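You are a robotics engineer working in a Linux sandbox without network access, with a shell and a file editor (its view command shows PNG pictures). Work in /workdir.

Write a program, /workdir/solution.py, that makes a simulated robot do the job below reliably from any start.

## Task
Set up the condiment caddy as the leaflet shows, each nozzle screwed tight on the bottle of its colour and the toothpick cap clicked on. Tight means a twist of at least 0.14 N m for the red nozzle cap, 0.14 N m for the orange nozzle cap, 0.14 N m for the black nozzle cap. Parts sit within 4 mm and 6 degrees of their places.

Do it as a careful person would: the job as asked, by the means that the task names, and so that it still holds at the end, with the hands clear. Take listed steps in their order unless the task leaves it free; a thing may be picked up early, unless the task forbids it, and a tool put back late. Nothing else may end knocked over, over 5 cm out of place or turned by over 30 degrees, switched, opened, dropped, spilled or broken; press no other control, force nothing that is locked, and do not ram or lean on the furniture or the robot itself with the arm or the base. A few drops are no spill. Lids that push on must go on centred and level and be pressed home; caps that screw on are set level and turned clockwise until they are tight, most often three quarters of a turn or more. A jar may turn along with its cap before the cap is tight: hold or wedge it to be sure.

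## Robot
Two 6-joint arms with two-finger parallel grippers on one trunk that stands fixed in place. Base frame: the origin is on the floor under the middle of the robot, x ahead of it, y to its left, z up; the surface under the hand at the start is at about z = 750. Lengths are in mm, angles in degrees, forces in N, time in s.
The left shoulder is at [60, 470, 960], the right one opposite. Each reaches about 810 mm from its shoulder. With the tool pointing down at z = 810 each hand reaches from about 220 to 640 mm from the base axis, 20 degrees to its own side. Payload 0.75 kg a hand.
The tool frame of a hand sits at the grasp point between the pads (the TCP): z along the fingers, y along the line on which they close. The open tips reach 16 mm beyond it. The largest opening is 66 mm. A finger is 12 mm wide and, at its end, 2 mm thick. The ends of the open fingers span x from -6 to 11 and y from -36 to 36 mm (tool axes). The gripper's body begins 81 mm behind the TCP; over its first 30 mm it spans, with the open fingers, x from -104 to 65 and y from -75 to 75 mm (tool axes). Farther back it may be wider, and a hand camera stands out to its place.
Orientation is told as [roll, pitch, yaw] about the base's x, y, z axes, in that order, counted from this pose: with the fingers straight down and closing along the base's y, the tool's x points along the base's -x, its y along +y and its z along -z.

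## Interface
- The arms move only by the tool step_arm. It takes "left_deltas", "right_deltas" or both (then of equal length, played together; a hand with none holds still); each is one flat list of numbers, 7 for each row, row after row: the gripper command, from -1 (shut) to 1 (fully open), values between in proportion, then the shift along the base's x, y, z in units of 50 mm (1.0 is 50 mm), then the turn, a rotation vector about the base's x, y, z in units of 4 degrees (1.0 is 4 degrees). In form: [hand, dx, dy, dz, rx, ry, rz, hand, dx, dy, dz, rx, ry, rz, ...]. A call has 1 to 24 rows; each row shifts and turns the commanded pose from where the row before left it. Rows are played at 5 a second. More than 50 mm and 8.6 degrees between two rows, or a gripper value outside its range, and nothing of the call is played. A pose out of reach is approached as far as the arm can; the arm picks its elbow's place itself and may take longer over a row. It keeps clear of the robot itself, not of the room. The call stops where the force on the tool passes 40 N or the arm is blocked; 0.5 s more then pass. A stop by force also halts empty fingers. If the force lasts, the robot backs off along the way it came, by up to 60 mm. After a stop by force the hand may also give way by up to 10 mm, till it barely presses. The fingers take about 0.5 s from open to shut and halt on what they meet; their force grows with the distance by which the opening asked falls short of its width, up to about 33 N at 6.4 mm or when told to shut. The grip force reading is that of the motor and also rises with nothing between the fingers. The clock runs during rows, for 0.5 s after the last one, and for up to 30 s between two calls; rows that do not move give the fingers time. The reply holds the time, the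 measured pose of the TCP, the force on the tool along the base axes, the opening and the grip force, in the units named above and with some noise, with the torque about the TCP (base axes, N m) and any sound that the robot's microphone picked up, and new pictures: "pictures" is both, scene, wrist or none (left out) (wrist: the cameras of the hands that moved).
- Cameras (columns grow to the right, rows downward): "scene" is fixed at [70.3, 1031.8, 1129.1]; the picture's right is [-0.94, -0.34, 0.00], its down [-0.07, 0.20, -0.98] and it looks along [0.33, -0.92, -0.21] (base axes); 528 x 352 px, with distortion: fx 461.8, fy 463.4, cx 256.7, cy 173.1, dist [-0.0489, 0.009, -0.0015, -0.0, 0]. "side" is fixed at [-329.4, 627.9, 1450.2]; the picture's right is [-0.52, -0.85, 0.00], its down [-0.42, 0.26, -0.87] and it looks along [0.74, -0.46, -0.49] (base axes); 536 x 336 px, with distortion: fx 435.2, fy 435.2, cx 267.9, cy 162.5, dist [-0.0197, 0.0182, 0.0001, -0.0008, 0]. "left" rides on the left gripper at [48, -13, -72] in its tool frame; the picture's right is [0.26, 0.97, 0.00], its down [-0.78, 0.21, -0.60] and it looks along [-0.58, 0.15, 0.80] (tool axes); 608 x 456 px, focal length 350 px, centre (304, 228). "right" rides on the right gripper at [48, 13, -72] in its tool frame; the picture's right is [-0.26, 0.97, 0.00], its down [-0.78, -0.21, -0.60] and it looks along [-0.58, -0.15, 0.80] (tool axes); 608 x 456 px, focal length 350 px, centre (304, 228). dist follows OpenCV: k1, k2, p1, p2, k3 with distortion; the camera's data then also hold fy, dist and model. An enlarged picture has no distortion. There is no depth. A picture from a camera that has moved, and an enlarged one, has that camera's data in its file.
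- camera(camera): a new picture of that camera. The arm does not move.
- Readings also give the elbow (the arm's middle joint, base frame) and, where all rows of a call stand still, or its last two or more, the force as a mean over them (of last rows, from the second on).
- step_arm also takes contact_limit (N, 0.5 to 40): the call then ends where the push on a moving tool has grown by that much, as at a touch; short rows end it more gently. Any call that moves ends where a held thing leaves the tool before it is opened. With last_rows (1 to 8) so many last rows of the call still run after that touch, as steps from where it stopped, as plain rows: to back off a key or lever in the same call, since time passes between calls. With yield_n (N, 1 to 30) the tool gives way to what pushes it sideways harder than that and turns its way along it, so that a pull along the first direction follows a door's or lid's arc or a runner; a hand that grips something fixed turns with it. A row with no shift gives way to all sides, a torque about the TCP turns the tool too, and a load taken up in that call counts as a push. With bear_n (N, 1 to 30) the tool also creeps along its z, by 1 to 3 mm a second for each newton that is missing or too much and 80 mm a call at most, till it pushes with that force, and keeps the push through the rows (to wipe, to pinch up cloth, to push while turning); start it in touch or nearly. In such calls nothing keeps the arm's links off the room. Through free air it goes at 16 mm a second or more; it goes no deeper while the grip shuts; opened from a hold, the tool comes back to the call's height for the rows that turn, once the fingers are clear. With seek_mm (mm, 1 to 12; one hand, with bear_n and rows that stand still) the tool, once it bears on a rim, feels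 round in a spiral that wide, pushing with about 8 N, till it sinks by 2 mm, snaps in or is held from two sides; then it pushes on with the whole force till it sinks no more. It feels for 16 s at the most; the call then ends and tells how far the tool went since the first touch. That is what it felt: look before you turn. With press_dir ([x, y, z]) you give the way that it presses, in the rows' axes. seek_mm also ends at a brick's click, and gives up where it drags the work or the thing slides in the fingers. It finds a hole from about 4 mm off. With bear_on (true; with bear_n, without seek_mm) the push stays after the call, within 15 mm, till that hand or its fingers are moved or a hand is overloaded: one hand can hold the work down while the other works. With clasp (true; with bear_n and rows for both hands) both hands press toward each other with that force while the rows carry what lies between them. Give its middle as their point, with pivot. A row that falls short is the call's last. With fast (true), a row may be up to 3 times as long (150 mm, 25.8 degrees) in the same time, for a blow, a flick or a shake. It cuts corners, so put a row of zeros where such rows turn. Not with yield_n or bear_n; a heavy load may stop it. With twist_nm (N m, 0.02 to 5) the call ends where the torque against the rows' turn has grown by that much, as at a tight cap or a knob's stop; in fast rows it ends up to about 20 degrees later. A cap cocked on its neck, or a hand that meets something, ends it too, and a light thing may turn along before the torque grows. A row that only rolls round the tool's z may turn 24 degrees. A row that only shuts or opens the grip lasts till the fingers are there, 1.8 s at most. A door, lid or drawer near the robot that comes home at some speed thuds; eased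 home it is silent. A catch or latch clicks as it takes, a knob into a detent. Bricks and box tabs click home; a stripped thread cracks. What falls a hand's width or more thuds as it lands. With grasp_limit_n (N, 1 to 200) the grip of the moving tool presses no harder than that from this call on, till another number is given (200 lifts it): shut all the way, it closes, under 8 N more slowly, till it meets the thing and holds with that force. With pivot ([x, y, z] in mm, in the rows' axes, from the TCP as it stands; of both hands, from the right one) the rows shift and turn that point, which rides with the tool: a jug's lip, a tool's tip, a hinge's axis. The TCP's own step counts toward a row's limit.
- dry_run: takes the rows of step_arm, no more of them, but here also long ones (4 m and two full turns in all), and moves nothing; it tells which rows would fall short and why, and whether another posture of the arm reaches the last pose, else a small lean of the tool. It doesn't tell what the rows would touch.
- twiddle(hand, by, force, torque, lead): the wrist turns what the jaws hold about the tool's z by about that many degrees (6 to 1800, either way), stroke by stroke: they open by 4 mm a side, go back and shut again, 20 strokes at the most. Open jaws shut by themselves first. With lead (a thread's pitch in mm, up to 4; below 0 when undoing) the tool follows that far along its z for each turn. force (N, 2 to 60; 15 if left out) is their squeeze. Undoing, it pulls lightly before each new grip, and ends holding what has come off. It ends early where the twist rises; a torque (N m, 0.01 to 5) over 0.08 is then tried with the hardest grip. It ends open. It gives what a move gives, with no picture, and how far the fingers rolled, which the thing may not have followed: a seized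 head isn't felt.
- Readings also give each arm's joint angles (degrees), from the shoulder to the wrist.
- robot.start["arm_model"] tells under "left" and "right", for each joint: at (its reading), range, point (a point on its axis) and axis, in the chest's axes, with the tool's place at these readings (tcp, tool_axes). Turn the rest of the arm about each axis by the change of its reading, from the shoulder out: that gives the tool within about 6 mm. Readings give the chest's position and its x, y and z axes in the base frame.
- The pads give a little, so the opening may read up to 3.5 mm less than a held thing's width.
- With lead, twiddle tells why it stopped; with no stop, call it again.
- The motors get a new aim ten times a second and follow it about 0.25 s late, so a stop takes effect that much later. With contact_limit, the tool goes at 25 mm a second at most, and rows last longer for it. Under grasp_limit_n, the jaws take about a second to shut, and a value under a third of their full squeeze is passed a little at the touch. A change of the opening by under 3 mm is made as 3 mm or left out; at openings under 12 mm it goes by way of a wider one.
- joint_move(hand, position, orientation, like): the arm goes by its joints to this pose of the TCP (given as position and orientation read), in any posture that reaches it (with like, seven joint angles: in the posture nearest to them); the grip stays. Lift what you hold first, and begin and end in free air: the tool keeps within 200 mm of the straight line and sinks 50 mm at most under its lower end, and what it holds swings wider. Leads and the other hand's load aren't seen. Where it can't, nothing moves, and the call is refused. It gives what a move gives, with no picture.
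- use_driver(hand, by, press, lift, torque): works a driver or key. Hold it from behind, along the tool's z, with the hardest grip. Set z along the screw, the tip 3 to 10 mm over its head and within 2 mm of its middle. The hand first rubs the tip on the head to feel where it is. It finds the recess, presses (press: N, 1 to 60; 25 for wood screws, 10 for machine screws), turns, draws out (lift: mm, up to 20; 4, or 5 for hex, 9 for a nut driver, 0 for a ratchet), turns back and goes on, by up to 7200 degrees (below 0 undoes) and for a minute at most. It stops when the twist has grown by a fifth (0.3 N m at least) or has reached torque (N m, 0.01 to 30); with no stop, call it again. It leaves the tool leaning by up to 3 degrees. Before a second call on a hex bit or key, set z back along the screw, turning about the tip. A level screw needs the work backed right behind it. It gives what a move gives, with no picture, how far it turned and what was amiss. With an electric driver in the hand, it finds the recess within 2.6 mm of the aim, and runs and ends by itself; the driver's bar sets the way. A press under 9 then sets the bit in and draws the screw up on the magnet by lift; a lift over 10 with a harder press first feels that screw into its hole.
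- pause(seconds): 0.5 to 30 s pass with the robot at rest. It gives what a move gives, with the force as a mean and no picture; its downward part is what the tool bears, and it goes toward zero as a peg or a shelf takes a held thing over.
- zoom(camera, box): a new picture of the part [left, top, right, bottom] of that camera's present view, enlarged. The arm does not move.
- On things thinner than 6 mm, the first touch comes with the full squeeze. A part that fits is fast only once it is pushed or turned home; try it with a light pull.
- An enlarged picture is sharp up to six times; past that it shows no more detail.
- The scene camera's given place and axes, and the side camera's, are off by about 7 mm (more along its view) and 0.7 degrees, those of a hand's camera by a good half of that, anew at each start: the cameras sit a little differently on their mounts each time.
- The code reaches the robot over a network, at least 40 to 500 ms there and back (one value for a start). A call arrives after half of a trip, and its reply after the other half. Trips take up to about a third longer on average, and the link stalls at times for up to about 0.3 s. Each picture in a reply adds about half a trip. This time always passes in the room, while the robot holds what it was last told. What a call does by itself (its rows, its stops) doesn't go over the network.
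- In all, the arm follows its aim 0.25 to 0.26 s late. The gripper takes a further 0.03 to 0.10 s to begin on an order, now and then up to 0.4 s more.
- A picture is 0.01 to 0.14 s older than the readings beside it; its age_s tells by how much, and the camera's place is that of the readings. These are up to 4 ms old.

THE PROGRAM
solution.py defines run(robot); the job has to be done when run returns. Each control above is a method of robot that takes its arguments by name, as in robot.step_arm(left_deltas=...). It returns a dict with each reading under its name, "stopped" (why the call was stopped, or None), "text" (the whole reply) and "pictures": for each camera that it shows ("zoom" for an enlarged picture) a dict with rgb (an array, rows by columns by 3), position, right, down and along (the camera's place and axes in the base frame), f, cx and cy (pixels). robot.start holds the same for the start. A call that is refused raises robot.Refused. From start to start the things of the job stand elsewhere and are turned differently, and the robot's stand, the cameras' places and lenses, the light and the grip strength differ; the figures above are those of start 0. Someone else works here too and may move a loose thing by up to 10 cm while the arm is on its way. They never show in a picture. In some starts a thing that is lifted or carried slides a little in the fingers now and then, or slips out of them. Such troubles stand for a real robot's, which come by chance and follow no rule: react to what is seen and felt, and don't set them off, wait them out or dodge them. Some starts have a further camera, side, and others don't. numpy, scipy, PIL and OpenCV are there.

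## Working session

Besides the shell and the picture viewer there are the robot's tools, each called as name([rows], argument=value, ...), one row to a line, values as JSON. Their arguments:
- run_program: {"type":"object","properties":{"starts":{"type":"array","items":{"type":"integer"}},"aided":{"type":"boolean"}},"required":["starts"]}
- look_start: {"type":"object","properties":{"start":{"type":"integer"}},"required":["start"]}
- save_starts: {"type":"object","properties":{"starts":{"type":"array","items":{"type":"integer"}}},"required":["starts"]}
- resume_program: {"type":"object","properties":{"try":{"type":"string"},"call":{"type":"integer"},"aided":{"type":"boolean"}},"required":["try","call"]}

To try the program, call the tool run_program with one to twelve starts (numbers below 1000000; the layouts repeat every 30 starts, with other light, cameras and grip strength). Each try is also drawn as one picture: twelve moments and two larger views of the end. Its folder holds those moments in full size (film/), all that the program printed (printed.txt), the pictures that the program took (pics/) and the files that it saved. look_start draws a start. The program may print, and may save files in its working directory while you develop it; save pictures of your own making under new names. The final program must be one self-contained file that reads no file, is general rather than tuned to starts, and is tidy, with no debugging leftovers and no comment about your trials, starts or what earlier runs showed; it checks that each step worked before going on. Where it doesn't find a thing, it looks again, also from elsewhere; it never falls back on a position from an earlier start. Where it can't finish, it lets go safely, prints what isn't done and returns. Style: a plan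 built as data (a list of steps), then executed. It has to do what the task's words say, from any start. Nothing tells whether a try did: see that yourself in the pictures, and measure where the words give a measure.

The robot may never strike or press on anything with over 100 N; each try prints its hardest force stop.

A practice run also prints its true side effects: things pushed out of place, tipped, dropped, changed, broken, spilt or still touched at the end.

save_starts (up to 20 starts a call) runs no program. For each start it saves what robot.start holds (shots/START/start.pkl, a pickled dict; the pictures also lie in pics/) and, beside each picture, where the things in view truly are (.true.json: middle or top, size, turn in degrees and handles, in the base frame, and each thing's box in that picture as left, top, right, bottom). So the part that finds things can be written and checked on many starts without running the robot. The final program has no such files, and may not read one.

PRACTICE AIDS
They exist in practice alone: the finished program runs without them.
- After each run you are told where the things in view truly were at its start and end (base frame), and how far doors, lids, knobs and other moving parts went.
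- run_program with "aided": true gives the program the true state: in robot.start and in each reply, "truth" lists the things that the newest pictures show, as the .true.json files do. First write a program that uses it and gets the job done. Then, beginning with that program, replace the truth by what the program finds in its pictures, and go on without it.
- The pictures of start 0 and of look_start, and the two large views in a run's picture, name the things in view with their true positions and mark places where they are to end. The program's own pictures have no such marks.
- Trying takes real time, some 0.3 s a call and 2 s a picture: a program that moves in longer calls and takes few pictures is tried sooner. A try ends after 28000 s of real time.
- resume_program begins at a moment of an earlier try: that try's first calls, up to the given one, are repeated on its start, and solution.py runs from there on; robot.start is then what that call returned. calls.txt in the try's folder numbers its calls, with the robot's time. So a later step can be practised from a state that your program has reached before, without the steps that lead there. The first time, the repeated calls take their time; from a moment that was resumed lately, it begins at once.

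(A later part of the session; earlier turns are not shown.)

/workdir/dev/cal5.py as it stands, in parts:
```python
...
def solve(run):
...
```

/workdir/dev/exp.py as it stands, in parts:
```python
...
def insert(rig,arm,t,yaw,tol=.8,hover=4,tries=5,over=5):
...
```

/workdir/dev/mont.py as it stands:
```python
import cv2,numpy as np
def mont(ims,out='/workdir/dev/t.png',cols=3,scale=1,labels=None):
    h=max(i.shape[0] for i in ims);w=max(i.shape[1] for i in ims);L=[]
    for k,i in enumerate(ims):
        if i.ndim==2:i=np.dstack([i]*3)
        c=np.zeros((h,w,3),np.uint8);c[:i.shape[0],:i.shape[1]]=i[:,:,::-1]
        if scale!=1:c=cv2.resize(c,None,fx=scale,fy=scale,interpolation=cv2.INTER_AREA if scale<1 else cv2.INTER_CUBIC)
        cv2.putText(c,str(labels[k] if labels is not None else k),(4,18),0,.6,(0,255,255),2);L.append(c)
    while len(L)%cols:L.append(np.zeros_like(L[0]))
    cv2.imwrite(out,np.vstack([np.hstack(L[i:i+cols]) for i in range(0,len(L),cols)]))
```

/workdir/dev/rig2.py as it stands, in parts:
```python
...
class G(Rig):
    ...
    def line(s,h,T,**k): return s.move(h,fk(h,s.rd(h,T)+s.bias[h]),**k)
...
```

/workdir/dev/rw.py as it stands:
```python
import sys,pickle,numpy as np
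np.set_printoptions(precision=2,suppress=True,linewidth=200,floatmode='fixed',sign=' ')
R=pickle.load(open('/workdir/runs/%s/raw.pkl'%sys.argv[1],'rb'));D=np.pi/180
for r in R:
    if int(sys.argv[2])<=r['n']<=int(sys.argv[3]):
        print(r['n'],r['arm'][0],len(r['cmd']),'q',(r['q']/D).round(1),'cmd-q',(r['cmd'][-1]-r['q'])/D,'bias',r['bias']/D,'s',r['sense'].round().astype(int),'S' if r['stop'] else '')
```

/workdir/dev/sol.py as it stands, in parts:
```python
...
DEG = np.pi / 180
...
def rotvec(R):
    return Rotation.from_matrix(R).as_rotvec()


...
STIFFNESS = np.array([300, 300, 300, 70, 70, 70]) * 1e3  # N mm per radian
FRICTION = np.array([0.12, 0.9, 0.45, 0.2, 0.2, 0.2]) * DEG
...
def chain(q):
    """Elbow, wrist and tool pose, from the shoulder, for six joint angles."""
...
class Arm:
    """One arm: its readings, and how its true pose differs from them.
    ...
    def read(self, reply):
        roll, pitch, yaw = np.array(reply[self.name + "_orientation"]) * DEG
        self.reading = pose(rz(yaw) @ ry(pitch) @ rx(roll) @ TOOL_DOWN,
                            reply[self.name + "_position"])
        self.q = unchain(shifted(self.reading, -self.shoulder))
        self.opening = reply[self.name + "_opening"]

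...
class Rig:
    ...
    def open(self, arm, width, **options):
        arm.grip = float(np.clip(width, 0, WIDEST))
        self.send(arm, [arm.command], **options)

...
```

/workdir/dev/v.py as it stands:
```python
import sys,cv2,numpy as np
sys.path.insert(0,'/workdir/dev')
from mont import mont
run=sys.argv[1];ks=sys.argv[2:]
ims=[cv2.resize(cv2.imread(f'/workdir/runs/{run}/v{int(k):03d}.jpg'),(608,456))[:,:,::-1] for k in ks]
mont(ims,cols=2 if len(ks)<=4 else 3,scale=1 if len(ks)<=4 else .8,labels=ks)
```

```bash
cd /workdir; python3 dev/rw.py 025_start1 501 515;echo; python3 dev/rw.py 025_start5 389 403; echo;  python3 dev/rw.py 025_start5 618 628; grep -A12 "^504\|^ *504" runs/025_start1/calls.txt | head -3 | cut -c1-300
```

```text
502 r 2 q [ 45.00  38.10  66.40   0.60  75.70 -62.30] cmd-q [ 0.27 -1.50  0.79 -0.64 -0.20  0.59] bias [ 0.16 -0.66  0.45 -0.40 -0.32  0.66] s [ 1 -1  1 -1 -1 -1] 
503 r 1 q [ 45.10  38.10  66.40   0.60  75.70 -62.30] cmd-q [ 0.26 -1.45  0.72 -0.64 -0.19  0.58] bias [ 0.16 -0.66  0.45 -0.40 -0.32  0.66] s [ 1 -1  1 -1 -1 -1] 
504 r 14 q [ 45.00  38.40  66.00   0.00  75.80   7.20] cmd-q [-0.78 -0.74  2.10  1.28 -1.61 20.04] bias [-0.30 -1.33  1.73  0.93 -1.91 -0.34] s [ 0  0  0  0  0  0] S
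505 r 1 q [ 45.00  38.40  66.00   0.10  75.80   7.10] cmd-q [-0.01  0.02 -0.01 -0.10  0.00  0.12] bias [-0.30 -1.33  1.73  0.93 -1.91 -0.34] s [ 0  0  0  0  0  0] 
506 r 12 q [ 44.80  38.40  65.90   1.60  77.00 -62.60] cmd-q [ 0.55 -1.72  1.32 -1.27 -1.60  0.86] bias [ 0.16 -0.66  0.45 -0.40 -0.32  0.66] s [ 1 -1  1  1 -1 -1] 
508 r 2 q [ 44.70  38.40  65.80   1.30  76.70 -62.90] cmd-q [ 0.69 -1.25  1.42 -1.62 -1.88  1.34] bias [ 0.32 -0.76  0.70 -1.04 -0.97  0.90] s [ 1  0  0  1 -1 -1] 
509 r 1 q [ 44.80  38.30  65.80   1.30  76.40 -62.80] cmd-q [ 0.62 -1.24  1.41 -1.58 -1.58  1.25] bias [ 0.32 -0.76  0.70 -1.04 -0.97  0.90] s [ 1  0  0  1 -1 -1] 
510 r 6 q [ 45.00  38.30  65.80   1.20  76.50 -61.00] cmd-q [-0.00  0.36  0.81 -0.85 -1.53 29.34] bias [ 0.13 -0.96  1.07 -0.44 -1.34  0.51] s [ 0  0  0  0  0  0] S
511 r 4 q [ 45.20  37.60  67.10   0.90  75.00 -66.20] cmd-q [ 0.01 -0.73  0.26 -0.20  0.19 -0.50] bias [ 0.13 -0.96  1.07 -0.44 -1.34  0.51] s [ 0 -1  1  0  0 -1] 
512 r 1 q [ 45.20  37.40  67.60   0.80  74.30 -66.30] cmd-q [ 0.09 -0.75  0.64 -0.33 -0.62  0.64] bias [ 0.13 -0.96  1.07 -0.44 -1.34  0.51] s [ 0  0  0  0  0  0] 
513 r 1 q [ 45.20  37.40  67.90   0.80  73.60 -66.30] cmd-q [ 0.07 -0.79  0.35 -0.30  0.03  0.61] bias [ 0.13 -0.96  1.07 -0.44 -1.34  0.51] s [ 0  0  0  0  0  0] 
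514 r 7 q [ 45.20  34.80  62.20   0.60  81.60 -66.10] cmd-q [-0.03 -1.37 -0.05 -0.15  0.22  0.48] bias [ 0.13 -0.96  1.07 -0.44 -1.34  0.51] s [-1 -1 -1  0  1  0] 

389 r 6 q [ 56.40  45.60  52.80   1.40  81.70 -55.50] cmd-q [ 0.01 -0.01  0.26 -1.13 -1.03  0.20] bias [ 0.15 -0.72 -0.23 -0.92 -0.66  0.64] s [-1  1  1 -1 -1 -1] 
390 r 1 q [ 56.30  45.80  52.90   1.40  81.90 -55.70] cmd-q [ 0.12 -0.23  0.18 -1.06 -1.16  0.39] bias [ 0.15 -0.72 -0.23 -0.92 -0.66  0.64] s [-1  1  1 -1 -1 -1] 
391 r 13 q [ 56.10  46.20  52.40   1.60  81.50   4.40] cmd-q [-0.36  0.67 -1.88 -0.40  1.16 19.72] bias [-0.21  0.26 -1.91 -0.00  0.84  0.05] s [ 0  0  0  0  0  0] S
392 r 1 q [ 56.10  46.10  52.50   1.50  81.40   3.70] cmd-q [-0.00  0.07 -0.13  0.11  0.13  0.69] bias [-0.21  0.26 -1.91 -0.00  0.84  0.05] s [ 0  0  0  0  0  0] 
393 r 11 q [ 56.10  45.80  51.60   1.70  81.90 -56.70] cmd-q [ 0.59 -2.02  1.55 -1.39 -1.25  1.36] bias [ 0.15 -0.72 -0.23 -0.92 -0.66  0.64] s [ 1 -1  1 -1 -1 -1] 
395 r 2 q [ 56.10  45.70  52.00   1.50  81.90 -56.50] cmd-q [ 0.70 -2.12  1.99 -1.40 -1.59  1.72] bias [ 0.34 -0.96  0.57 -1.08 -0.90  1.19] s [ 1 -1  1 -1 -1 -1] 
396 r 1 q [ 57.00  44.70  52.00   1.80  82.50 -54.70] cmd-q [ 0.41 -1.77  0.99 -0.96 -0.98  1.35] bias [ 0.58 -1.20  1.44 -1.19 -1.34  1.85] s [ 1 -1 -1  1  1  1] 
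397 r 6 q [ 56.50  45.10  53.70   1.30  81.00 -55.30] cmd-q [ 0.34  0.02  1.19 -1.25 -1.09  1.19] bias [ 0.58 -1.20  1.44 -1.19 -1.34  1.85] s [-1  1  1 -1 -1 -1] 
398 r 1 q [ 56.40  45.40  53.60   1.30  81.30 -55.40] cmd-q [ 0.44 -0.31  1.31 -1.24 -1.39  1.30] bias [ 0.58 -1.20  1.44 -1.19 -1.34  1.85] s [-1  1  1 -1 -1 -1] 
399 r 6 q [ 56.30  46.00  52.50   1.40  81.60 -40.70] cmd-q [ 0.15  0.14  0.02 -0.92 -0.35 16.33] bias [ 0.33 -0.71  0.39 -0.78 -0.61  1.33] s [ 0  0  0  0  0  0] S
400 r 4 q [ 56.70  45.60  53.00   0.70  81.30 -45.60] cmd-q [ 0.01 -0.93  0.49 -0.22 -0.48  0.07] bias [ 0.33 -0.71  0.39 -0.78 -0.61  1.33] s [ 0 -1  1  0 -1 -1] 
401 r 1 q [ 56.90  45.50  53.50   0.30  80.60 -45.10] cmd-q [ 0.18 -0.58 -0.07 -0.35  0.02  0.81] bias [ 0.33 -0.71  0.39 -0.78 -0.61  1.33] s [ 0  0  0  0  0  0] 
402 r 1 q [ 56.90  45.50  53.10   0.10  81.10 -44.70] cmd-q [ 0.19 -0.64  0.25 -0.20 -0.39  0.39] bias [ 0.33 -0.71  0.39 -0.78 -0.61  1.33] s [ 0  0  0  0  0  0] 
403 r 7 q [ 57.00  44.40  45.20   0.10  89.50 -44.50] cmd-q [ 0.20 -1.59  0.33 -0.10 -0.03  0.14] bias [ 0.33 -0.71  0.39 -0.78 -0.61  1.33] s [ 1 -1 -1  0  1  0] 

618 r 6 q [46.70 24.70 89.80  1.90 66.00 -9.20] cmd-q [-0.64 -1.02  0.17  0.79 -0.79 -0.09] bias [-0.59 -0.02 -0.33  1.06 -0.08 -0.14] s [ 0 -1 -1  0  1  0] 
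620 r 9 q [  6.40 -16.80 104.50   1.20  91.40  10.60] cmd-q [-1.39 -0.46  1.02  1.15 -0.38 -0.19] bias [-0.59 -0.02 -0.33  1.06 -0.08 -0.14] s [-1 -1  1 -1  1  1] 
621 l 13 q [-10.10  58.80  17.90 -18.00 105.20  79.30] cmd-q [-0.32 -3.60  9.98  0.38 -8.62  7.30] bias [-0.44 -0.01 -1.07 -0.17  1.09 -0.45] s [ 0  0  0  0  0  0] S
622 l 1 q [-10.10  59.70  15.40 -18.10 106.10  79.20] cmd-q [-0.00 -0.95  2.49  0.11 -0.98  0.10] bias [-0.44 -0.01 -1.07 -0.17  1.09 -0.45] s [ 0  0  0  0  0  0] 
623 r 1 q [  6.00 -17.00 104.70   1.20  91.80  10.40] cmd-q [-1.03 -0.28  0.76  1.16 -0.82 -0.04] bias [-0.59 -0.02 -0.33  1.06 -0.08 -0.14] s [-1 -1  1 -1  1  1] 
624 l 1 q [-10.10  55.80  26.50 -17.50  97.10  86.70] cmd-q [-0.05 -2.42  2.28  0.29 -1.01 -0.10] bias [-0.44 -0.01 -1.07 -0.17  1.09 -0.45] s [ 1 -1  1  1 -1  1] 
625 l 1 q [-10.10  55.80  26.70 -17.50  97.10  86.70] cmd-q [-0.09 -2.46  2.10  0.29 -0.98 -0.10] bias [-0.44 -0.01 -1.07 -0.17  1.09 -0.45] s [ 1 -1  1  1 -1  1] 
627 l 5 q [-11.50  51.90  42.60 -16.80  84.30  88.90] cmd-q [-0.34 -1.85  0.85  0.16 -0.53 -0.75] bias [-0.21 -1.56  1.65  0.09 -0.78 -0.30] s [-1 -1  1  1 -1  1] 
628 l 1 q [-11.50  51.70  42.80 -16.80  84.10  88.90] cmd-q [-0.34 -1.72  0.64  0.16 -0.36 -0.77] bias [-0.21 -1.56  1.65  0.09 -0.78 -0.30] s [-1 -1  1  1 -1  1] 
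504 889.9 s step_arm
505 891.1 s step_arm
506 894.2 s step_arm
```

```bash
cd /workdir; cat > dev/dr.py <<'E'
import sys,pickle,numpy as np,cv2
sys.path.insert(0,'/workdir/dev')
from sol import *
W=np.full((900,1500,3),255,np.uint8)
for col,run in enumerate(sys.argv[1:]):
  R=pickle.load(open('/workdir/runs/%s/raw.pkl'%run,'rb'))
  for a,arm in enumerate(('left','right')):
    rs=[r for r in R if r['arm']==arm]
    for part in (0,1):
        y0=112+225*(2*a+part);x0=col*750
        for v in(-20,-10,0,10,20): cv2.line(W,(x0,y0-4*v),(x0+740,y0-4*v),(200,200,200) if v else (0,0,0),1)
        cv2.putText(W,run+arm+(' pos 10mm' if not part else ' rot 2deg'),(x0+5,y0-90),0,.5,(0,0,0))
        for r in rs:
            x=x0+int(r['n']*740/R[-1]['n'])
            if r['stop']: cv2.line(W,(x,y0-90),(x,y0+90),(0,200,255),1);continue
            A=chain(r['q'])[2];B=chain(r['cmd'][-1]-r['sense']*FRICTION)[2]
            d=A[:3,3]-B[:3,3] if not part else rotvec(A[:3,:3]@B[:3,:3].T)/DEG*5
            for k,c in enumerate([(0,0,255),(0,160,0),(255,0,0)]): cv2.circle(W,(x,int(y0-4*np.clip(d[k],-27,27))),1,c,-1)
cv2.imwrite('/workdir/dev/t.png',W)
E
python3 dev/dr.py 025_start4 025_start5
```

```text
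(no output)
```

View /workdir/dev/t.png

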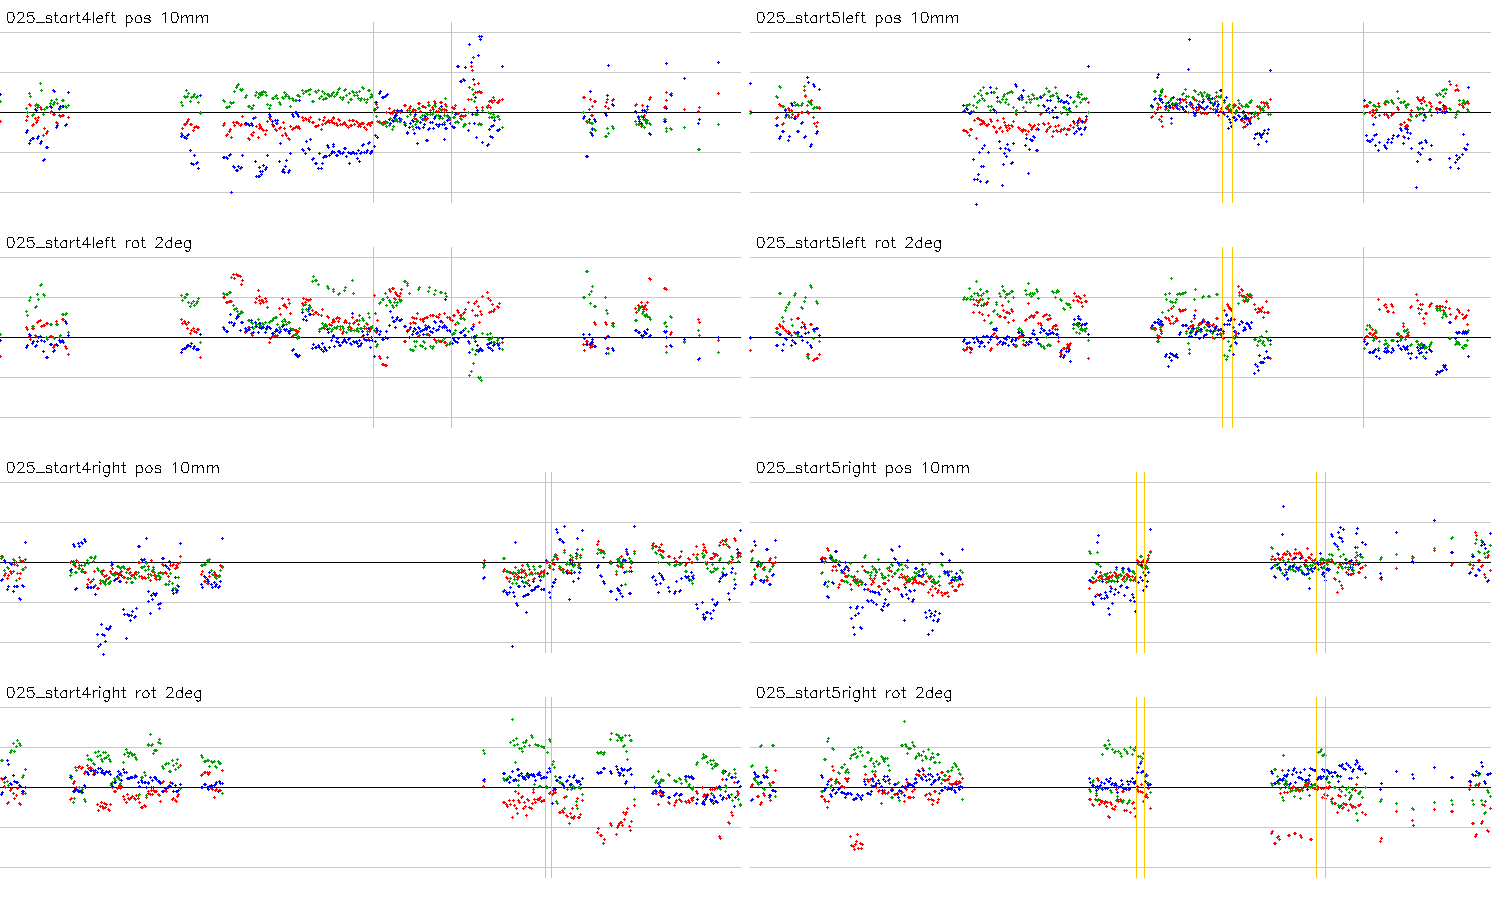

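```bash
cd /workdir; cat > dev/sag.py <<'E'
import sys,pickle,numpy as np,glob
sys.path.insert(0,'/workdir/dev')
from sol import *
np.set_printoptions(precision=2,suppress=True,linewidth=200)
def jac(q):
    T=chain(q)[2];J=[]
    for s in 1e-5*np.eye(6):
        B=chain(q+s)[2];J.append(np.r_[B[:3,3]-T[:3,3],rotvec(B[:3,:3]@T[:3,:3].T)]/1e-5)
    return np.array(J).T
def heights(q):
    e,w,T=chain(q);return np.r_[e[2],w[2],T[2,3],100*T[2,0],100*T[2,1]]
def grav(q): # deflection per newton at each of the features
    h=heights(q);return np.array([(h-heights(q+s))/1e-5 for s in 1e-5*np.eye(6)])/STIFFNESS[:,None]
names=['pot','cup','tissue box','lid','bottle','jar','handle']
for d in sorted(glob.glob('/workdir/runs/025_start*')):
  R=pickle.load(open(d+'/raw.pkl','rb'));st=pickle.load(open('/workdir/shots/%s/start.pkl'%d.split('start')[1],'rb'))
  for arm in('left','right'):
    q0=Arm(arm,st).q;A=[];y=[];base=jac(q0)@grav(q0);pq=q0
    for r in [r for r in R if r['arm']==arm]:
        if r['stop']: break
        still=len(r['cmd'])<3 or abs(r['cmd'][-1]-r['cmd'][-2]).max()<1e-6
        if not still or r['q'][2]<30*DEG: continue
        q=r['q'];G=grav(q);Ji=np.linalg.inv(jac(q))
        L=np.array([G[:,2]*bool(r['load'] and r['load'].endswith(n)) for n in names]).T
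        A.append(np.c_[G,Ji[:,:3],Ji[:,3:]*DEG,L,-np.diag(r['sense'])*DEG]);y.append(q-r['cmd'][-1])
    A=np.vstack(A);y=np.concatenate(y);w=np.ones(len(y))/DEG/.3
    for it in range(6):
        x=np.linalg.solve((A*w[:,None]).T@(A*w[:,None])+np.eye(A.shape[1])*.01,(A*w[:,None]).T@(y*w));res=y-A@x;w=1/np.hypot(.3*DEG,res)
    print(d[-7:],arm[0],len(y)//6,'N',x[:5],'off',x[5:11].round(1),'loads',x[11:18].round(1),'fr',x[18:],'res',np.median(abs(res.reshape(-1,6)),0)/DEG*1.48)
E
OMP_NUM_THREADS=1 python3 dev/sag.py
```

```text
_start1 l 76 N [14.69  7.79 -2.36  8.92 18.27] off [ 0.4  1.6  7.1  0.3 -0.2 -0.5] loads [0.  0.  0.  0.  4.5 0.  0. ] fr [-0.05  0.82  1.17  0.12  0.06  0.02] res [0.29 0.37 1.17 0.28 0.37 1.07]
_start1 r 165 N [ 20.21   6.54   0.3   10.79 -17.56] off [ 1.1 -1.5  7.4 -0.4 -0.1  0.6] loads [-4.5 -4.5 -2.7  0.1  1.4 -3.2  0. ] fr [ 0.04  0.87 -0.32  0.16  0.07  0.05] res [0.34 0.38 1.79 0.35 0.35 0.66]
start12 l 156 N [-0.22  5.35  4.18  9.55 14.64] off [-5.1 -1.7  6.3 -0.1  1.   0.9] loads [ 0.   0.   0.   0.   2.9  0.  -2. ] fr [ 0.12  0.72  0.03 -0.02  0.09  0.08] res [0.53 0.67 1.03 0.56 0.6  1.98]
start12 r 182 N [-6.04 16.7   1.37 16.12 -4.6 ] off [-1.2 -2.2  8.2  0.2 -0.   0.1] loads [ 0.7 -0.9 10.7  0.   3.5  0.5  0. ] fr [ 0.09  0.87  0.31  0.03  0.09 -0.13] res [0.19 0.33 0.76 0.32 0.31 0.49]
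start17 l 154 N [-6.55 15.38  0.56  7.08 19.64] off [-2.9  1.   9.3  0.1 -0.2 -0.5] loads [ 0.   0.   0.   0.  11.1  0.   1.8] fr [-0.06  0.85  0.35  0.1   0.1   0.08] res [0.45 0.37 0.76 0.38 0.52 1.5 ]
start17 r 172 N [ 4.34 13.23 -2.19  9.18 -7.81] off [-0.9 -1.6  4.2 -0.1 -0.2  0.4] loads [ 2.3 -1.8 -1.3 -0.1  2.  -0.1  0. ] fr [ 0.08  0.86  0.27  0.03  0.11 -0.18] res [0.3  0.3  0.64 0.28 0.34 0.49]
_start4 l 135 N [ 8.19 13.82 -0.8   7.14 16.87] off [-1.9  4.6  7.3  0.3 -0.2 -0.4] loads [ 0.   0.   0.   3.4 -0.2  0.   0. ] fr [0.06 0.82 0.47 0.17 0.12 0.04] res [0.38 0.41 1.08 0.35 0.36 0.99]
_start4 r 127 N [  0.68  12.41  -1.45   6.46 -12.18] off [ 1.  -2.4  5.3 -0.2 -0.1  0.8] loads [ 1.8  2.3  0.5 -1.3  0.  -1.   0. ] fr [0.08 0.91 0.28 0.09 0.14 0.04] res [0.28 0.31 0.66 0.25 0.29 0.53]
_start5 l 153 N [ 0.17 10.14  0.54  9.54 10.55] off [ 2.   1.2  8.5  0.   0.2 -0.2] loads [0.  0.  0.  0.  3.2 0.  0. ] fr [ 0.16  0.8   0.2   0.15  0.27 -0.24] res [0.25 0.57 0.96 0.24 0.48 0.67]
_start5 r 137 N [  5.44  12.65  -0.48  10.6  -12.76] off [-0.8 -2.1  7.5  0.2 -0.2  0.4] loads [10.1  0.2  1.2 -0.6  0.  -3.2  0. ] fr [ 0.15  0.86  0.01  0.07  0.11 -0.02] res [0.33 0.42 1.32 0.22 0.43 0.63]
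_start8 l 137 N [10.57 10.54 -1.    9.83 16.35] off [-0.1  0.6 10.1  0.1 -0.2 -0.6] loads [0.  0.  0.  0.  3.3 0.  0. ] fr [-0.14  1.03  0.6   0.18  0.16  0.17] res [0.56 0.42 1.03 0.36 0.49 1.47]
_start8 r 136 N [ 3.68 11.19  0.41  8.46 -9.25] off [ 1.2 -1.8  6.7  0.2 -0.1  0.4] loads [ 0.6  0.9  1.  -0.2  0.  -1.7  0. ] fr [0.09 0.84 0.2  0.08 0.21 0.04] res [0.16 0.28 0.95 0.26 0.37 0.4 ]
```

```bash
cd /workdir; cat > dev/sag2.py <<'E'
exec(open('/workdir/dev/sag.py').read().split("names=")[0])
rows=[]
for d in sorted(glob.glob('/workdir/runs/025_start*')):
  R=pickle.load(open(d+'/raw.pkl','rb'));st=pickle.load(open('/workdir/shots/%s/start.pkl'%d.split('start')[1],'rb'))
  for arm in('left','right'):
    q0=Arm(arm,st).q;S=np.diag([1,1,1,1,1 if arm=='left' else -1]);base=jac(q0)@grav(q0)@S;prev=None
    for r in [r for r in R if r['arm']==arm]:
        if r['stop']: break
        still=len(r['cmd'])<3 or abs(r['cmd'][-1]-r['cmd'][-2]).max()<1e-6
        if not still: continue
        q=r['q'];G=grav(q)@S;J=jac(q);A_,B=chain(q)[2],chain(r['cmd'][-1])[2]
        miss=np.r_[A_[:3,3]-B[:3,3],rotvec(A_[:3,:3]@B[:3,:3].T)]
        L=(J@G[:,2])[:,None]*[[bool(r['load'] and 'bottle' in r['load'])]]
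        rows.append((d[-7:]+arm[0],np.c_[J@G,base,L,-J@np.diag(r['sense'])*DEG],miss,r['load'],q))
W=np.array([1,1,.5,2/DEG,2/DEG,2/DEG])
def run(cols,label):
    A=np.vstack([cols(r[1])*W[:,None] for r in rows]);y=np.concatenate([r[2]*W for r in rows]);w=np.ones(len(y))
    for it in range(8):
        x=np.linalg.lstsq(A*w[:,None],y*w,rcond=None)[0];res=y-A@x;w=1/np.hypot(1.5,res)
    res=res.reshape(-1,6)/W*[1,1,1,1/DEG,1/DEG,1/DEG];print(label,x,'\n   mad',np.median(abs(res),0)*1.48,'p95',np.percentile(abs(res),95,0));return res
run(lambda A:A[:,11:],'friction only')
run(lambda A:np.c_[A[:,:5]-A[:,5:10],A[:,10:]],'anchored')
res=run(lambda A:np.c_[A[:,:5],A[:,10:]],'not anchored')
res=run(lambda A:np.c_[A[:,1:2]-A[:,6:7],A[:,3:5]-A[:,8:10],A[:,10:]],'anchored 3')
for k in dict.fromkeys(r[0] for r in rows):
    m=np.array([r[0]==k for r in rows]);print(k,np.median(res[m],0),np.median(abs(res[m]-np.median(res[m],0)),0)*1.48)
E
OMP_NUM_THREADS=1 python3 dev/sag2.py
```

```text
friction only [0.06 0.15 0.18 0.27 0.42 0.22] 
   mad [3.68 3.11 5.92 0.95 1.33 0.48] p95 [ 6.57  5.69 18.94  2.24  2.51  1.1 ]
anchored [15.92  1.54  3.16  2.71  2.61  2.18  0.07  0.82  0.34  0.11  0.22  0.2 ] 
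   mad [1.74 1.52 2.55 0.5  0.74 0.54] p95 [3.84 3.23 7.12 1.43 1.37 1.13]
not anchored [-15.4    8.83   3.12   1.64   2.11   1.63   0.07   0.86   0.34   0.11   0.25   0.19] 
   mad [1.65 1.6  3.91 0.57 0.78 0.51] p95 [ 3.95  3.13 10.13  1.19  1.32  1.1 ]
anchored 3 [10.13  3.72  4.24  2.84  0.07  0.64  0.36  0.14  0.19  0.2 ] 
   mad [2.06 1.58 3.41 0.53 0.83 0.58] p95 [4.3  3.5  8.35 1.53 1.33 1.2 ]
_start1l [ 0.2  -0.56 -0.6   0.24  0.5  -0.05] [1.82 0.96 2.37 0.27 0.62 0.65]
_start1r [ 1.36  1.04 -1.06 -0.42  0.69  0.28] [1.88 1.86 2.66 0.4  0.5  0.41]
start12l [-1.14 -0.81 -1.07  0.91  0.64  0.6 ] [2.06 2.38 3.13 0.83 0.43 1.24]
start12r [-0.04 -0.65 -2.29 -0.11  0.54  0.14] [1.39 1.8  2.64 0.34 0.39 0.3 ]
start17l [-0.54  0.6  -4.27  1.13  0.12  0.39] [1.86 1.2  3.73 0.85 0.48 0.79]
start17r [ 0.54  0.39 -1.97  0.15  0.44  0.13] [1.73 1.34 2.25 0.35 0.4  0.3 ]
_start4l [ 0.18  0.06 -2.65  0.56  0.3  -0.05] [1.45 1.55 2.59 0.38 0.45 0.7 ]
_start4r [ 1.35 -0.46 -1.4  -0.29  0.56  0.48] [1.51 1.28 3.01 0.33 0.38 0.38]
_start5l [ 1.77  0.11 -0.22  0.42  0.7   0.03] [2.09 1.51 3.54 0.36 0.66 0.63]
_start5r [-0.61 -0.3  -2.4  -0.14  0.55  0.13] [2.67 1.2  2.62 0.37 0.54 0.38]
_start8l [-0.15 -0.04 -0.85  0.5   0.44  0.13] [2.47 1.96 2.3  0.5  0.58 0.67]
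_start8r [ 1.21 -0.02 -1.1  -0.03  0.76  0.29] [2.14 1.23 2.05 0.27 0.36 0.3 ]
```

```bash
cd /workdir; awk '$1>=476 && $1<=516' runs/025_start4/log.txt | cut -c1-170; echo;  awk '$1>=628 && $1<=653' runs/025_start1/log.txt | cut -c1-170
```

```text
 476   914  settled [-0.5 -1.  -0.3]
 477   915  shut black nozzle miss [ 1.3 -0.6 -0.5] F [-5.3, -0.3, 3.0] M [-0.04, -0.01, -0.02] op 32.7
 479   917  v118 black nozzle 0.71/110 d [-0.6  0.5  0.5] [0.1 0.1 0.1] err [2.2 1.6 0.3]
 479   917  ONWARD black nozzle seat L tilt 80 z10 x0 op 48 at [451. -39. 872.] 2.5 0s
 483   929   v119 black nozzle 0.72/76 d [ 0.1 -0.1 -0.2] [-0.1 -0.4 -0. ] err [ 1.   0.  -0.2]
 483   929   v119 black bottle 0.42/55 d [ 1.8 -1.7  0.4] [0.1 0.1 0. ] err [ 0.4 -0.7 -0.6]
 483   929  lined [17.2  7.5  6. ] true off seat [ 4.8 15.6  7.3] tilt 6.0 yaw -179.0
 488   938     MOVED black bottle [444.0, -44.0, 820.0] 7 -> [449.0, -42.0, 818.0] 1
 490   942  settled [-4.1 -2.4 -6.3]
 492   947   wiggled 1.5 h 5.3 miss [-4.9 -2.8 -0.3] F [4.4, -12.0, 4.6] M [0.19, -0.4, 0.2] op 32.7
 493   952   wiggled 2.5 h 4.1 miss [-5.  -2.9 -1.2] F [1.7, -10.2, 4.8] M [0.23, -0.23, 0.27] op 32.5
 494   956   wiggled 3.5 h 3.7 miss [-5.  -3.  -0.3] F [3.8, -11.3, 5.8] M [0.2, -0.05, 0.14] op 32.7
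 494   956  lowered -2 False h 3.7 miss [-5.  -3.  -0.3] F [3.8, -11.3, 5.8] M [0.2, -0.05, 0.14] op 32.7
 495   956   v120 black nozzle 0.55/89 d [-0.4 -0.6 -0.1] [ 0.6 -0.9 -0. ] err [ 1.1 -0.3 -1. ]
 495   956   v120 black bottle 0.49/49 d [-0.1  1.1 -0.3] [0.1 0.  0.3] err [ 1.3  0.5 -0.3]
 495   956  lined [7.1 4.3 2. ] true off seat [-0.9 -5.8  5.1] tilt 5.0 yaw 178.0
 498   964  watch [ -11. -237.  141.] 0.4s
 500   964   v121,122 black nozzle 0.63/188 d [-0.4 -0.3  0.6] [ 1.1 -3.3 -0. ] err [-0.5  0.3 -0.2]
 500   964   v121,122 black bottle 0.60/182 d [-1.   0.2 -0.4] [-0.  -0.1  1.4] err [ 0.3  0.7 -0.4]
 500   964  lined [ 6.8 11.2  2.6] true off seat [-3.9 -3.5 11. ] tilt 3.0 yaw 178.0
 507   977  settled [1.2 0.4 1.3]
 508   978  lowered -2 True h 0.5 miss [ 0.4 -0.4  2.4] F [-2.9, 8.0, 2.8] M [0.04, 0.1, 0.23] op 32.7
 510   978   v123,124 black nozzle 0.64/158 d [-0.1 -0.3  0. ] [0.7 0.1 0. ] err [0.5 0.3 0.1]
 510   978   v123,124 black bottle 0.60/129 d [ 0.5 -0.5 -0.4] [-0.  -0.1  0.7] err [-0.2  0.1 -0.4]
 510   978  lined [0.2 0.5 0.3] true off seat [-0.9 -0.4  0. ] tilt 0.0 yaw 179.0
 510   978  let go miss [ 0.4 -0.4  2.4] F [-2.9, 8.0, 2.8] M [0.04, 0.1, 0.23] op 32.7
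 515   985   v125,126 black bottle 0.67/145 d [-0.2  0.1 -0.2] [-0.  -0.1  0.2] err [-0.4  0.3 -0.2]
 515   985   v125,126 black nozzle 0.55/171 d [-0.4 -0.   0.6] [-0.3  0.   0. ] err [-0.7  0.1  0.6]
 515   985  CHECK black nozzle True [0.2 0.  0. ] true off seat [0. 0. 0.] tilt 0.0 yaw 179.0
 515   985  STROKES black nozzle 1.6 ('right', 120, 15) 0.4s

 629  1092  watch [-261.   15.  133.] 0.3s
 631  1092   v151,152 chopsticks 0.44/252 d [ 0.4 -1.6  0.3] [1.1 0.5 0.1] err [-0.  -0.   0.7]
 631  1092   v151,152 cup 0.85/16 d [-0.3 -0.2 -0.1] [ 0.1 -0.  -0. ] err [ 0.3 -0.1 -0.1]
 631  1092  lined [  6.4 103.7   2.3] true off seat [ -6.1  -6.7 103.1] tilt 2.0 yaw -177.0
 632  1094  settled [ 1.5 -0.1 -0.5]
 633  1096  lowered 79 True h 79.9 miss [ 0.8 -0.5  0.8] F [0.9, 0.0, 2.9] M [0.0, 0.05, -0.15] op 29.0
 634  1099  lowered 2 True h 3.3 miss [-0.8 -0.9  1.2] F [-15.7, -5.8, 3.7] M [-0.22, -0.06, -0.12] op 28.9
 636  1099   v153,154 chopsticks 0.36/201 d [-0.1  0.3 -0.3] [-0.1  0.3  0.7] err [-0.3 -0.  -0. ]
 636  1099   v153,154 cup 0.85/25 d [-0.3 -0.2 -0.1] [ 0. -0.  0.] err [ 0.3 -0.1 -0.1]
 636  1099  lined [0.6 3.1 0.5] true off seat [0. 0. 3.] tilt 0.0 yaw -175.0
 639  1104  settled [ 0.6 -0.7  1.7]
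 639  1104  let go miss [ 0.2 -0.5  1.7] F [-15.5, -6.4, 3.2] M [0.23, 0.09, 0.19] op 28.9
 653  1128   v155,156,157 cup 0.74/58 d [-1.   0.1 -0.2] [ 0.   0.1 -0. ] err [ 0.3 -0.9 -0.2]
 653  1128   v155,156,157 chopsticks 0.39/328 d [ 1.2 -2.4  1.2] [-0.5 -0.   0. ] err [ 0.5 -1.5  0.2]
 653  1128  CHECK chopsticks False [3.3 0.  0. ] true off seat [-2.7 -0.7  1. ] tilt 0.0 yaw -176.0
```

```bash
cd /workdir; python3 dev/v.py 025_start1 153 154 155 156 157 167; ls runs/025_start1/pics | sed -n 5,14p; cat runs/025_start1/pics/$(ls runs/025_start1/pics | sed -n 9p); grep -n "def overlay" -A14 dev/exp.py
```

```text
000_scene.json
000_scene.png
000_side.json
000_side.png
005_right.json
005_right.png
008_right.json
008_right.png
012_right.json
012_right.png
{"position": [367.0, -166.7, 1159.6], "right": [-0.2496, 0.9646, 0.086], "down": [0.8653, 0.1823, 0.467], "along": [0.4347, 0.1909, -0.8801], "f": 350.2, "cx": 304.0, "cy": 228.0, "age_s": 0.039}13:def overlay(v,placed,others=(),col=(0,255,0),im=None):
14-    if im is None: im=(255*(v.rgb/255)**.75).astype('u1').copy()
15-    for shape,T in placed:
16-        c=contour(v,shape,T,[p for p in others if p[1] is not T],most=400)
17-        for (x,y),o in zip(c.pixels,c.outer): cv2.circle(im,(int(x*16),int(y*16)),9,col if o else (255,0,255),-1,cv2.LINE_AA,4)
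18-    return im
19-import glob
20-def setup(robot,run):
21-    d=pickle.load(open(f'/workdir/runs/{run}/survey.pkl','rb'));tr=truth(robot.start)
22-    if 'arm_model' not in robot.start or len(robot.start['pictures'])<3:
23-        s=pickle.load(open(f'/workdir/shots/{run.split("start")[1]}/start.pkl','rb'));keep=robot.start;robot.start=s;rig=Rig(robot);robot.start=keep
24-        for a in rig.arms:a.read(keep);a.restart()
25-    else: rig=Rig(robot)
26-    for a,e in zip(rig.arms,d['errors']):a.set_errors(e)
27-    rig.fix=d['caddy']@inverse(d['truth']['caddy'])
```

View /workdir/dev/t.png

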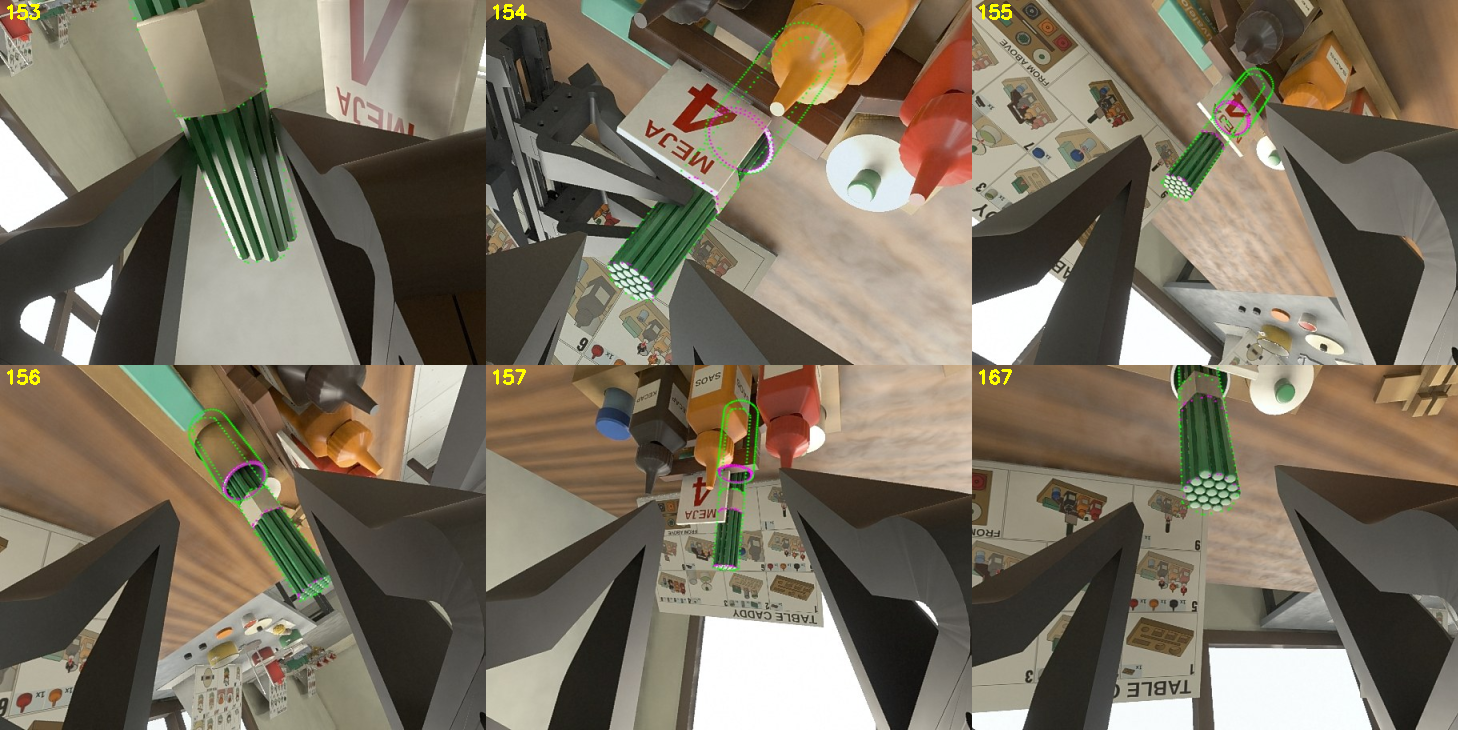

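```bash
cd /workdir; cat dev/plan_test.py; cat dev/pd.py; python3 - <<'E'
import json,glob,numpy as np
for s in (0,16,3,7):
    d={}
    for f in glob.glob(f'shots/{s}/**/*.true.json',recursive=True):
        for t in json.load(open(f))['things']: d[t['name']]=t
    print(s,[(n[:12],[int(x) for x in t['centre'][:2]],t['yaw']) for n,t in d.items() if t['centre'][1]>-60 or 'caddy' in n])
E
```

```text
from exp import *
import json,re,types
def layout(s):
    txt=open('/workdir/dev/lay.txt').read().split('== ')[s+1];out={}
    for m in re.finditer(r'^\s+([a-z ]+?)\s+(\[.*?\]) (\[.*?\]) (\S+) (\d+)',txt,re.M):
        o=dict(name=m[1],centre=json.loads(m[2]),yaw=float(m[4]),tilt=float(m[5]));out[NAMES[m[1]]]=tpose(o)
    return out
def spots(rig):
    pts=np.vstack([apply(t.pose,t.shape.skin)[:,:2] for t in rig.things.values() if t.pose is not None and t.name!='leaflet']);eq=ConvexHull(pts).equations
    g=box(np.arange(200,720,10),np.arange(-560,520,10),[TABLE]);return g[(g[:,:2]@eq[:,:2].T+eq[:,2]).max(1)<-5]
def make(s):
    rig=Rig(types.SimpleNamespace(start=pickle.load(open(f'/workdir/shots/{s}/start.pkl','rb'))))
    for n,T in layout(s).items(): rig.things[n].pose=T
    th=rig.things;rig.room[RACK]=th['handle'].pose@pose(p=(0,0,-8));c=th['caddy'].pose[:2,3]-(245,495);rig.table=c,c+TABLE_SIZE;rig.unknown=[];rig.room[WALL]=pose(p=(0,min(-600,c[1]),0))
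    x=max([630]+[apply(t.pose,t.shape.skin)[:,0].max()+20 for t in th.values() if t.pose is not None and t.pose[1,3]<0])
    th['leaflet'].pose=pose(rz(-90*DEG)@LEAFLET_LEAN,(x+15,c[1]+340,752));rig.room[LEAFLET_STAND]=th['leaflet'].pose@inverse(pose(LEAFLET_LEAN));return rig
def far(t): return -min(norm((t.goal[:3,3]-a.shoulder)[:2]) for a in RIG.arms)
if __name__=='__main__':
  for s in map(int,sys.argv[1:]):
    RIG=rig=make(s);th=rig.things;t0=time.time();out=[]
    col=('red','orange','black')
    for group in(['pot','cup','tissue box'],['lid'],[c+' bottle' for c in col]+['jar'],[c+' nozzle' for c in col],['jar cap'],['handle'],['card'],['chopsticks']):
      for t in best_order(rig,[th[n] for n in group]):
        txt=t.name.replace('bottle','B').replace('nozzle','N').replace('orange ','o').replace('black ','k').replace('red ','r').replace('tissue box','tis').replace('chopsticks','chop')+':'
        try:
          for i in range(5):
            c,kind,a,b=plan_transfer(rig,t);txt+='%s%d%s%.0f '%(a.arm.name[0].upper(),round(a.grasp.tilt/DEG),{'seat':'=','table':'_','hands':'>'}[kind],c)
            if kind!='table':break
            t.pose=b.pose if b.pose[2,2]<.7 else pose(rz(heading(b.pose[:3,0])),[*b.pose[:2,3],750])
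          t.pose=t.goal;t.seated=True
          if 'nozzle' in t.name:
            c,arm,tools=plan_strokes(rig,t);txt+='@%s%d/%d/%.0f '%(arm.name[0].upper(),round(angle(tools[0][:3,2],-UP)/DEG),10*len(tools)-10,c);t.pose=shifted(t.goal,-6*UP)
        except Trouble as e: txt+='FAIL('+str(e)[16:21]+') ';t.pose=t.goal
        if not re.fullmatch(r'[^:]*:[LR]-?\d+=[0-3] ',txt): out.append(txt)
    print(s,'%ds'%(time.time()-t0),'|'.join(out),flush=True)
from plan_test import *
import os,plan_test,collections
ORDER=['pot','cup','tissue box','lid','red bottle','orange bottle','black bottle','jar','red nozzle','orange nozzle','black nozzle','jar cap','handle','card','chopsticks']
def upto(s,name):
    rig=make(s);th=rig.things
    for n in ORDER[:ORDER.index(name)]:
        th[n].pose=th[n].goal if 'nozzle' not in n else shifted(th[n].goal,-6*UP)
    return rig
def why(rig,t,T,rise,strain=0):
    obstacles=rig.obstacles(but=[t])
    for arm in rig.arms:
        c=collections.Counter();best=(-99,)
        for g in grasps_of(t,True):
            for P in [turned(P,rot((T[:3,0] if t.topple is None and not lying(t) else UP)*k*DEG),apply(P,g.point)) for P in t.variants(T) for k in {strain,-strain}]:
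                W=P@g.tool
                if W[2,2]>=-.1: c['up']+=1;continue
                q=arm.joints(W)
                if q is None:
                    loc=arm.from_foot@W
                    if norm(loc[:3,3]-HAND*loc[:3,2])>LONGEST:c['far']+=1
                    else:
                        q=unchain(loc);c['J%d'%(1+np.argmax((q<JOINT_LOW)|(q>JOINT_HIGH)))]+=1
                    continue
                gaps=obstacles.gaps(*arm.balls(q,g.width+5));f,b=gaps[:FINGERS_END].min(),gaps[FINGERS_END:].min()
                best=max(best,tuple(map(float,(round(min(f,b),1),round(f,1),round(b,1),round(g.tilt/DEG),gaps.argmin()-FINGERS_END))))
                if f<2:c['fing']+=1
                elif b<3:c['body']+=1
                elif best_stance(arm,g,[P],obstacles,rise,TO_LEAVE) is None:c['way']+=1
                else:c['OK']+=1
        print('  ',arm.name,'%d'%norm((T[:3,3]-arm.shoulder)[:2]),dict(c),best)
if __name__=='__main__':
  name=sys.argv[1]
  for s in map(int,sys.argv[2:]):
    rig=upto(s,name);t=rig.things[name];print(s,name,len(grasps_of(t,True)));why(rig,t,t.pose,lift_of(t),int(os.environ.get('ST',0)));print('  goal');why(rig,t,t.goal,t.depth+30)
0 [('condiment ca', [494, -158], -91.0), ('handle board', [678, 144], -74.0), ('table number', [629, 131], -74.0), ('chilli sauce', [446, 116], 122.0), ('tomato sauce', [521, 311], 25.0), ('soy sauce bo', [368, 102], -12.0), ('red nozzle c', [346, 182], 97.0), ('orange nozzl', [369, 243], 152.0), ('black nozzle', [670, -49], -26.0)]
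16 [('condiment ca', [463, -61], 90.0), ('handle board', [688, 301], -93.0), ('table number', [638, 304], -93.0), ('chilli sauce', [587, 152], 125.0), ('tomato sauce', [339, 370], 100.0), ('soy sauce bo', [486, 136], -54.0), ('chopstick bu', [310, 0], 177.0), ('red nozzle c', [503, 278], 163.0), ('orange nozzl', [434, 354], -74.0), ('black nozzle', [402, 183], 1.0)]
3 [('condiment ca', [525, -104], 98.0), ('handle board', [677, 192], -122.0), ('table number', [635, 219], -122.0), ('chilli sauce', [441, 143], 65.0), ('tomato sauce', [321, 210], -90.0), ('soy sauce bo', [509, 351], 92.0), ('red nozzle c', [396, 209], -55.0), ('orange nozzl', [387, -12], 9.0), ('black nozzle', [526, 140], 139.0)]
7 [('condiment ca', [586, -138], -92.0), ('handle board', [708, 163], -112.0), ('table number', [662, 182], -112.0), ('chilli sauce', [408, 312], -67.0), ('tomato sauce', [489, 244], 178.0), ('soy sauce bo', [594, 48], 35.0), ('red nozzle c', [577, 285], -1.0), ('orange nozzl', [450, 93], -12.0), ('black nozzle', [473, 177], 95.0)]
```

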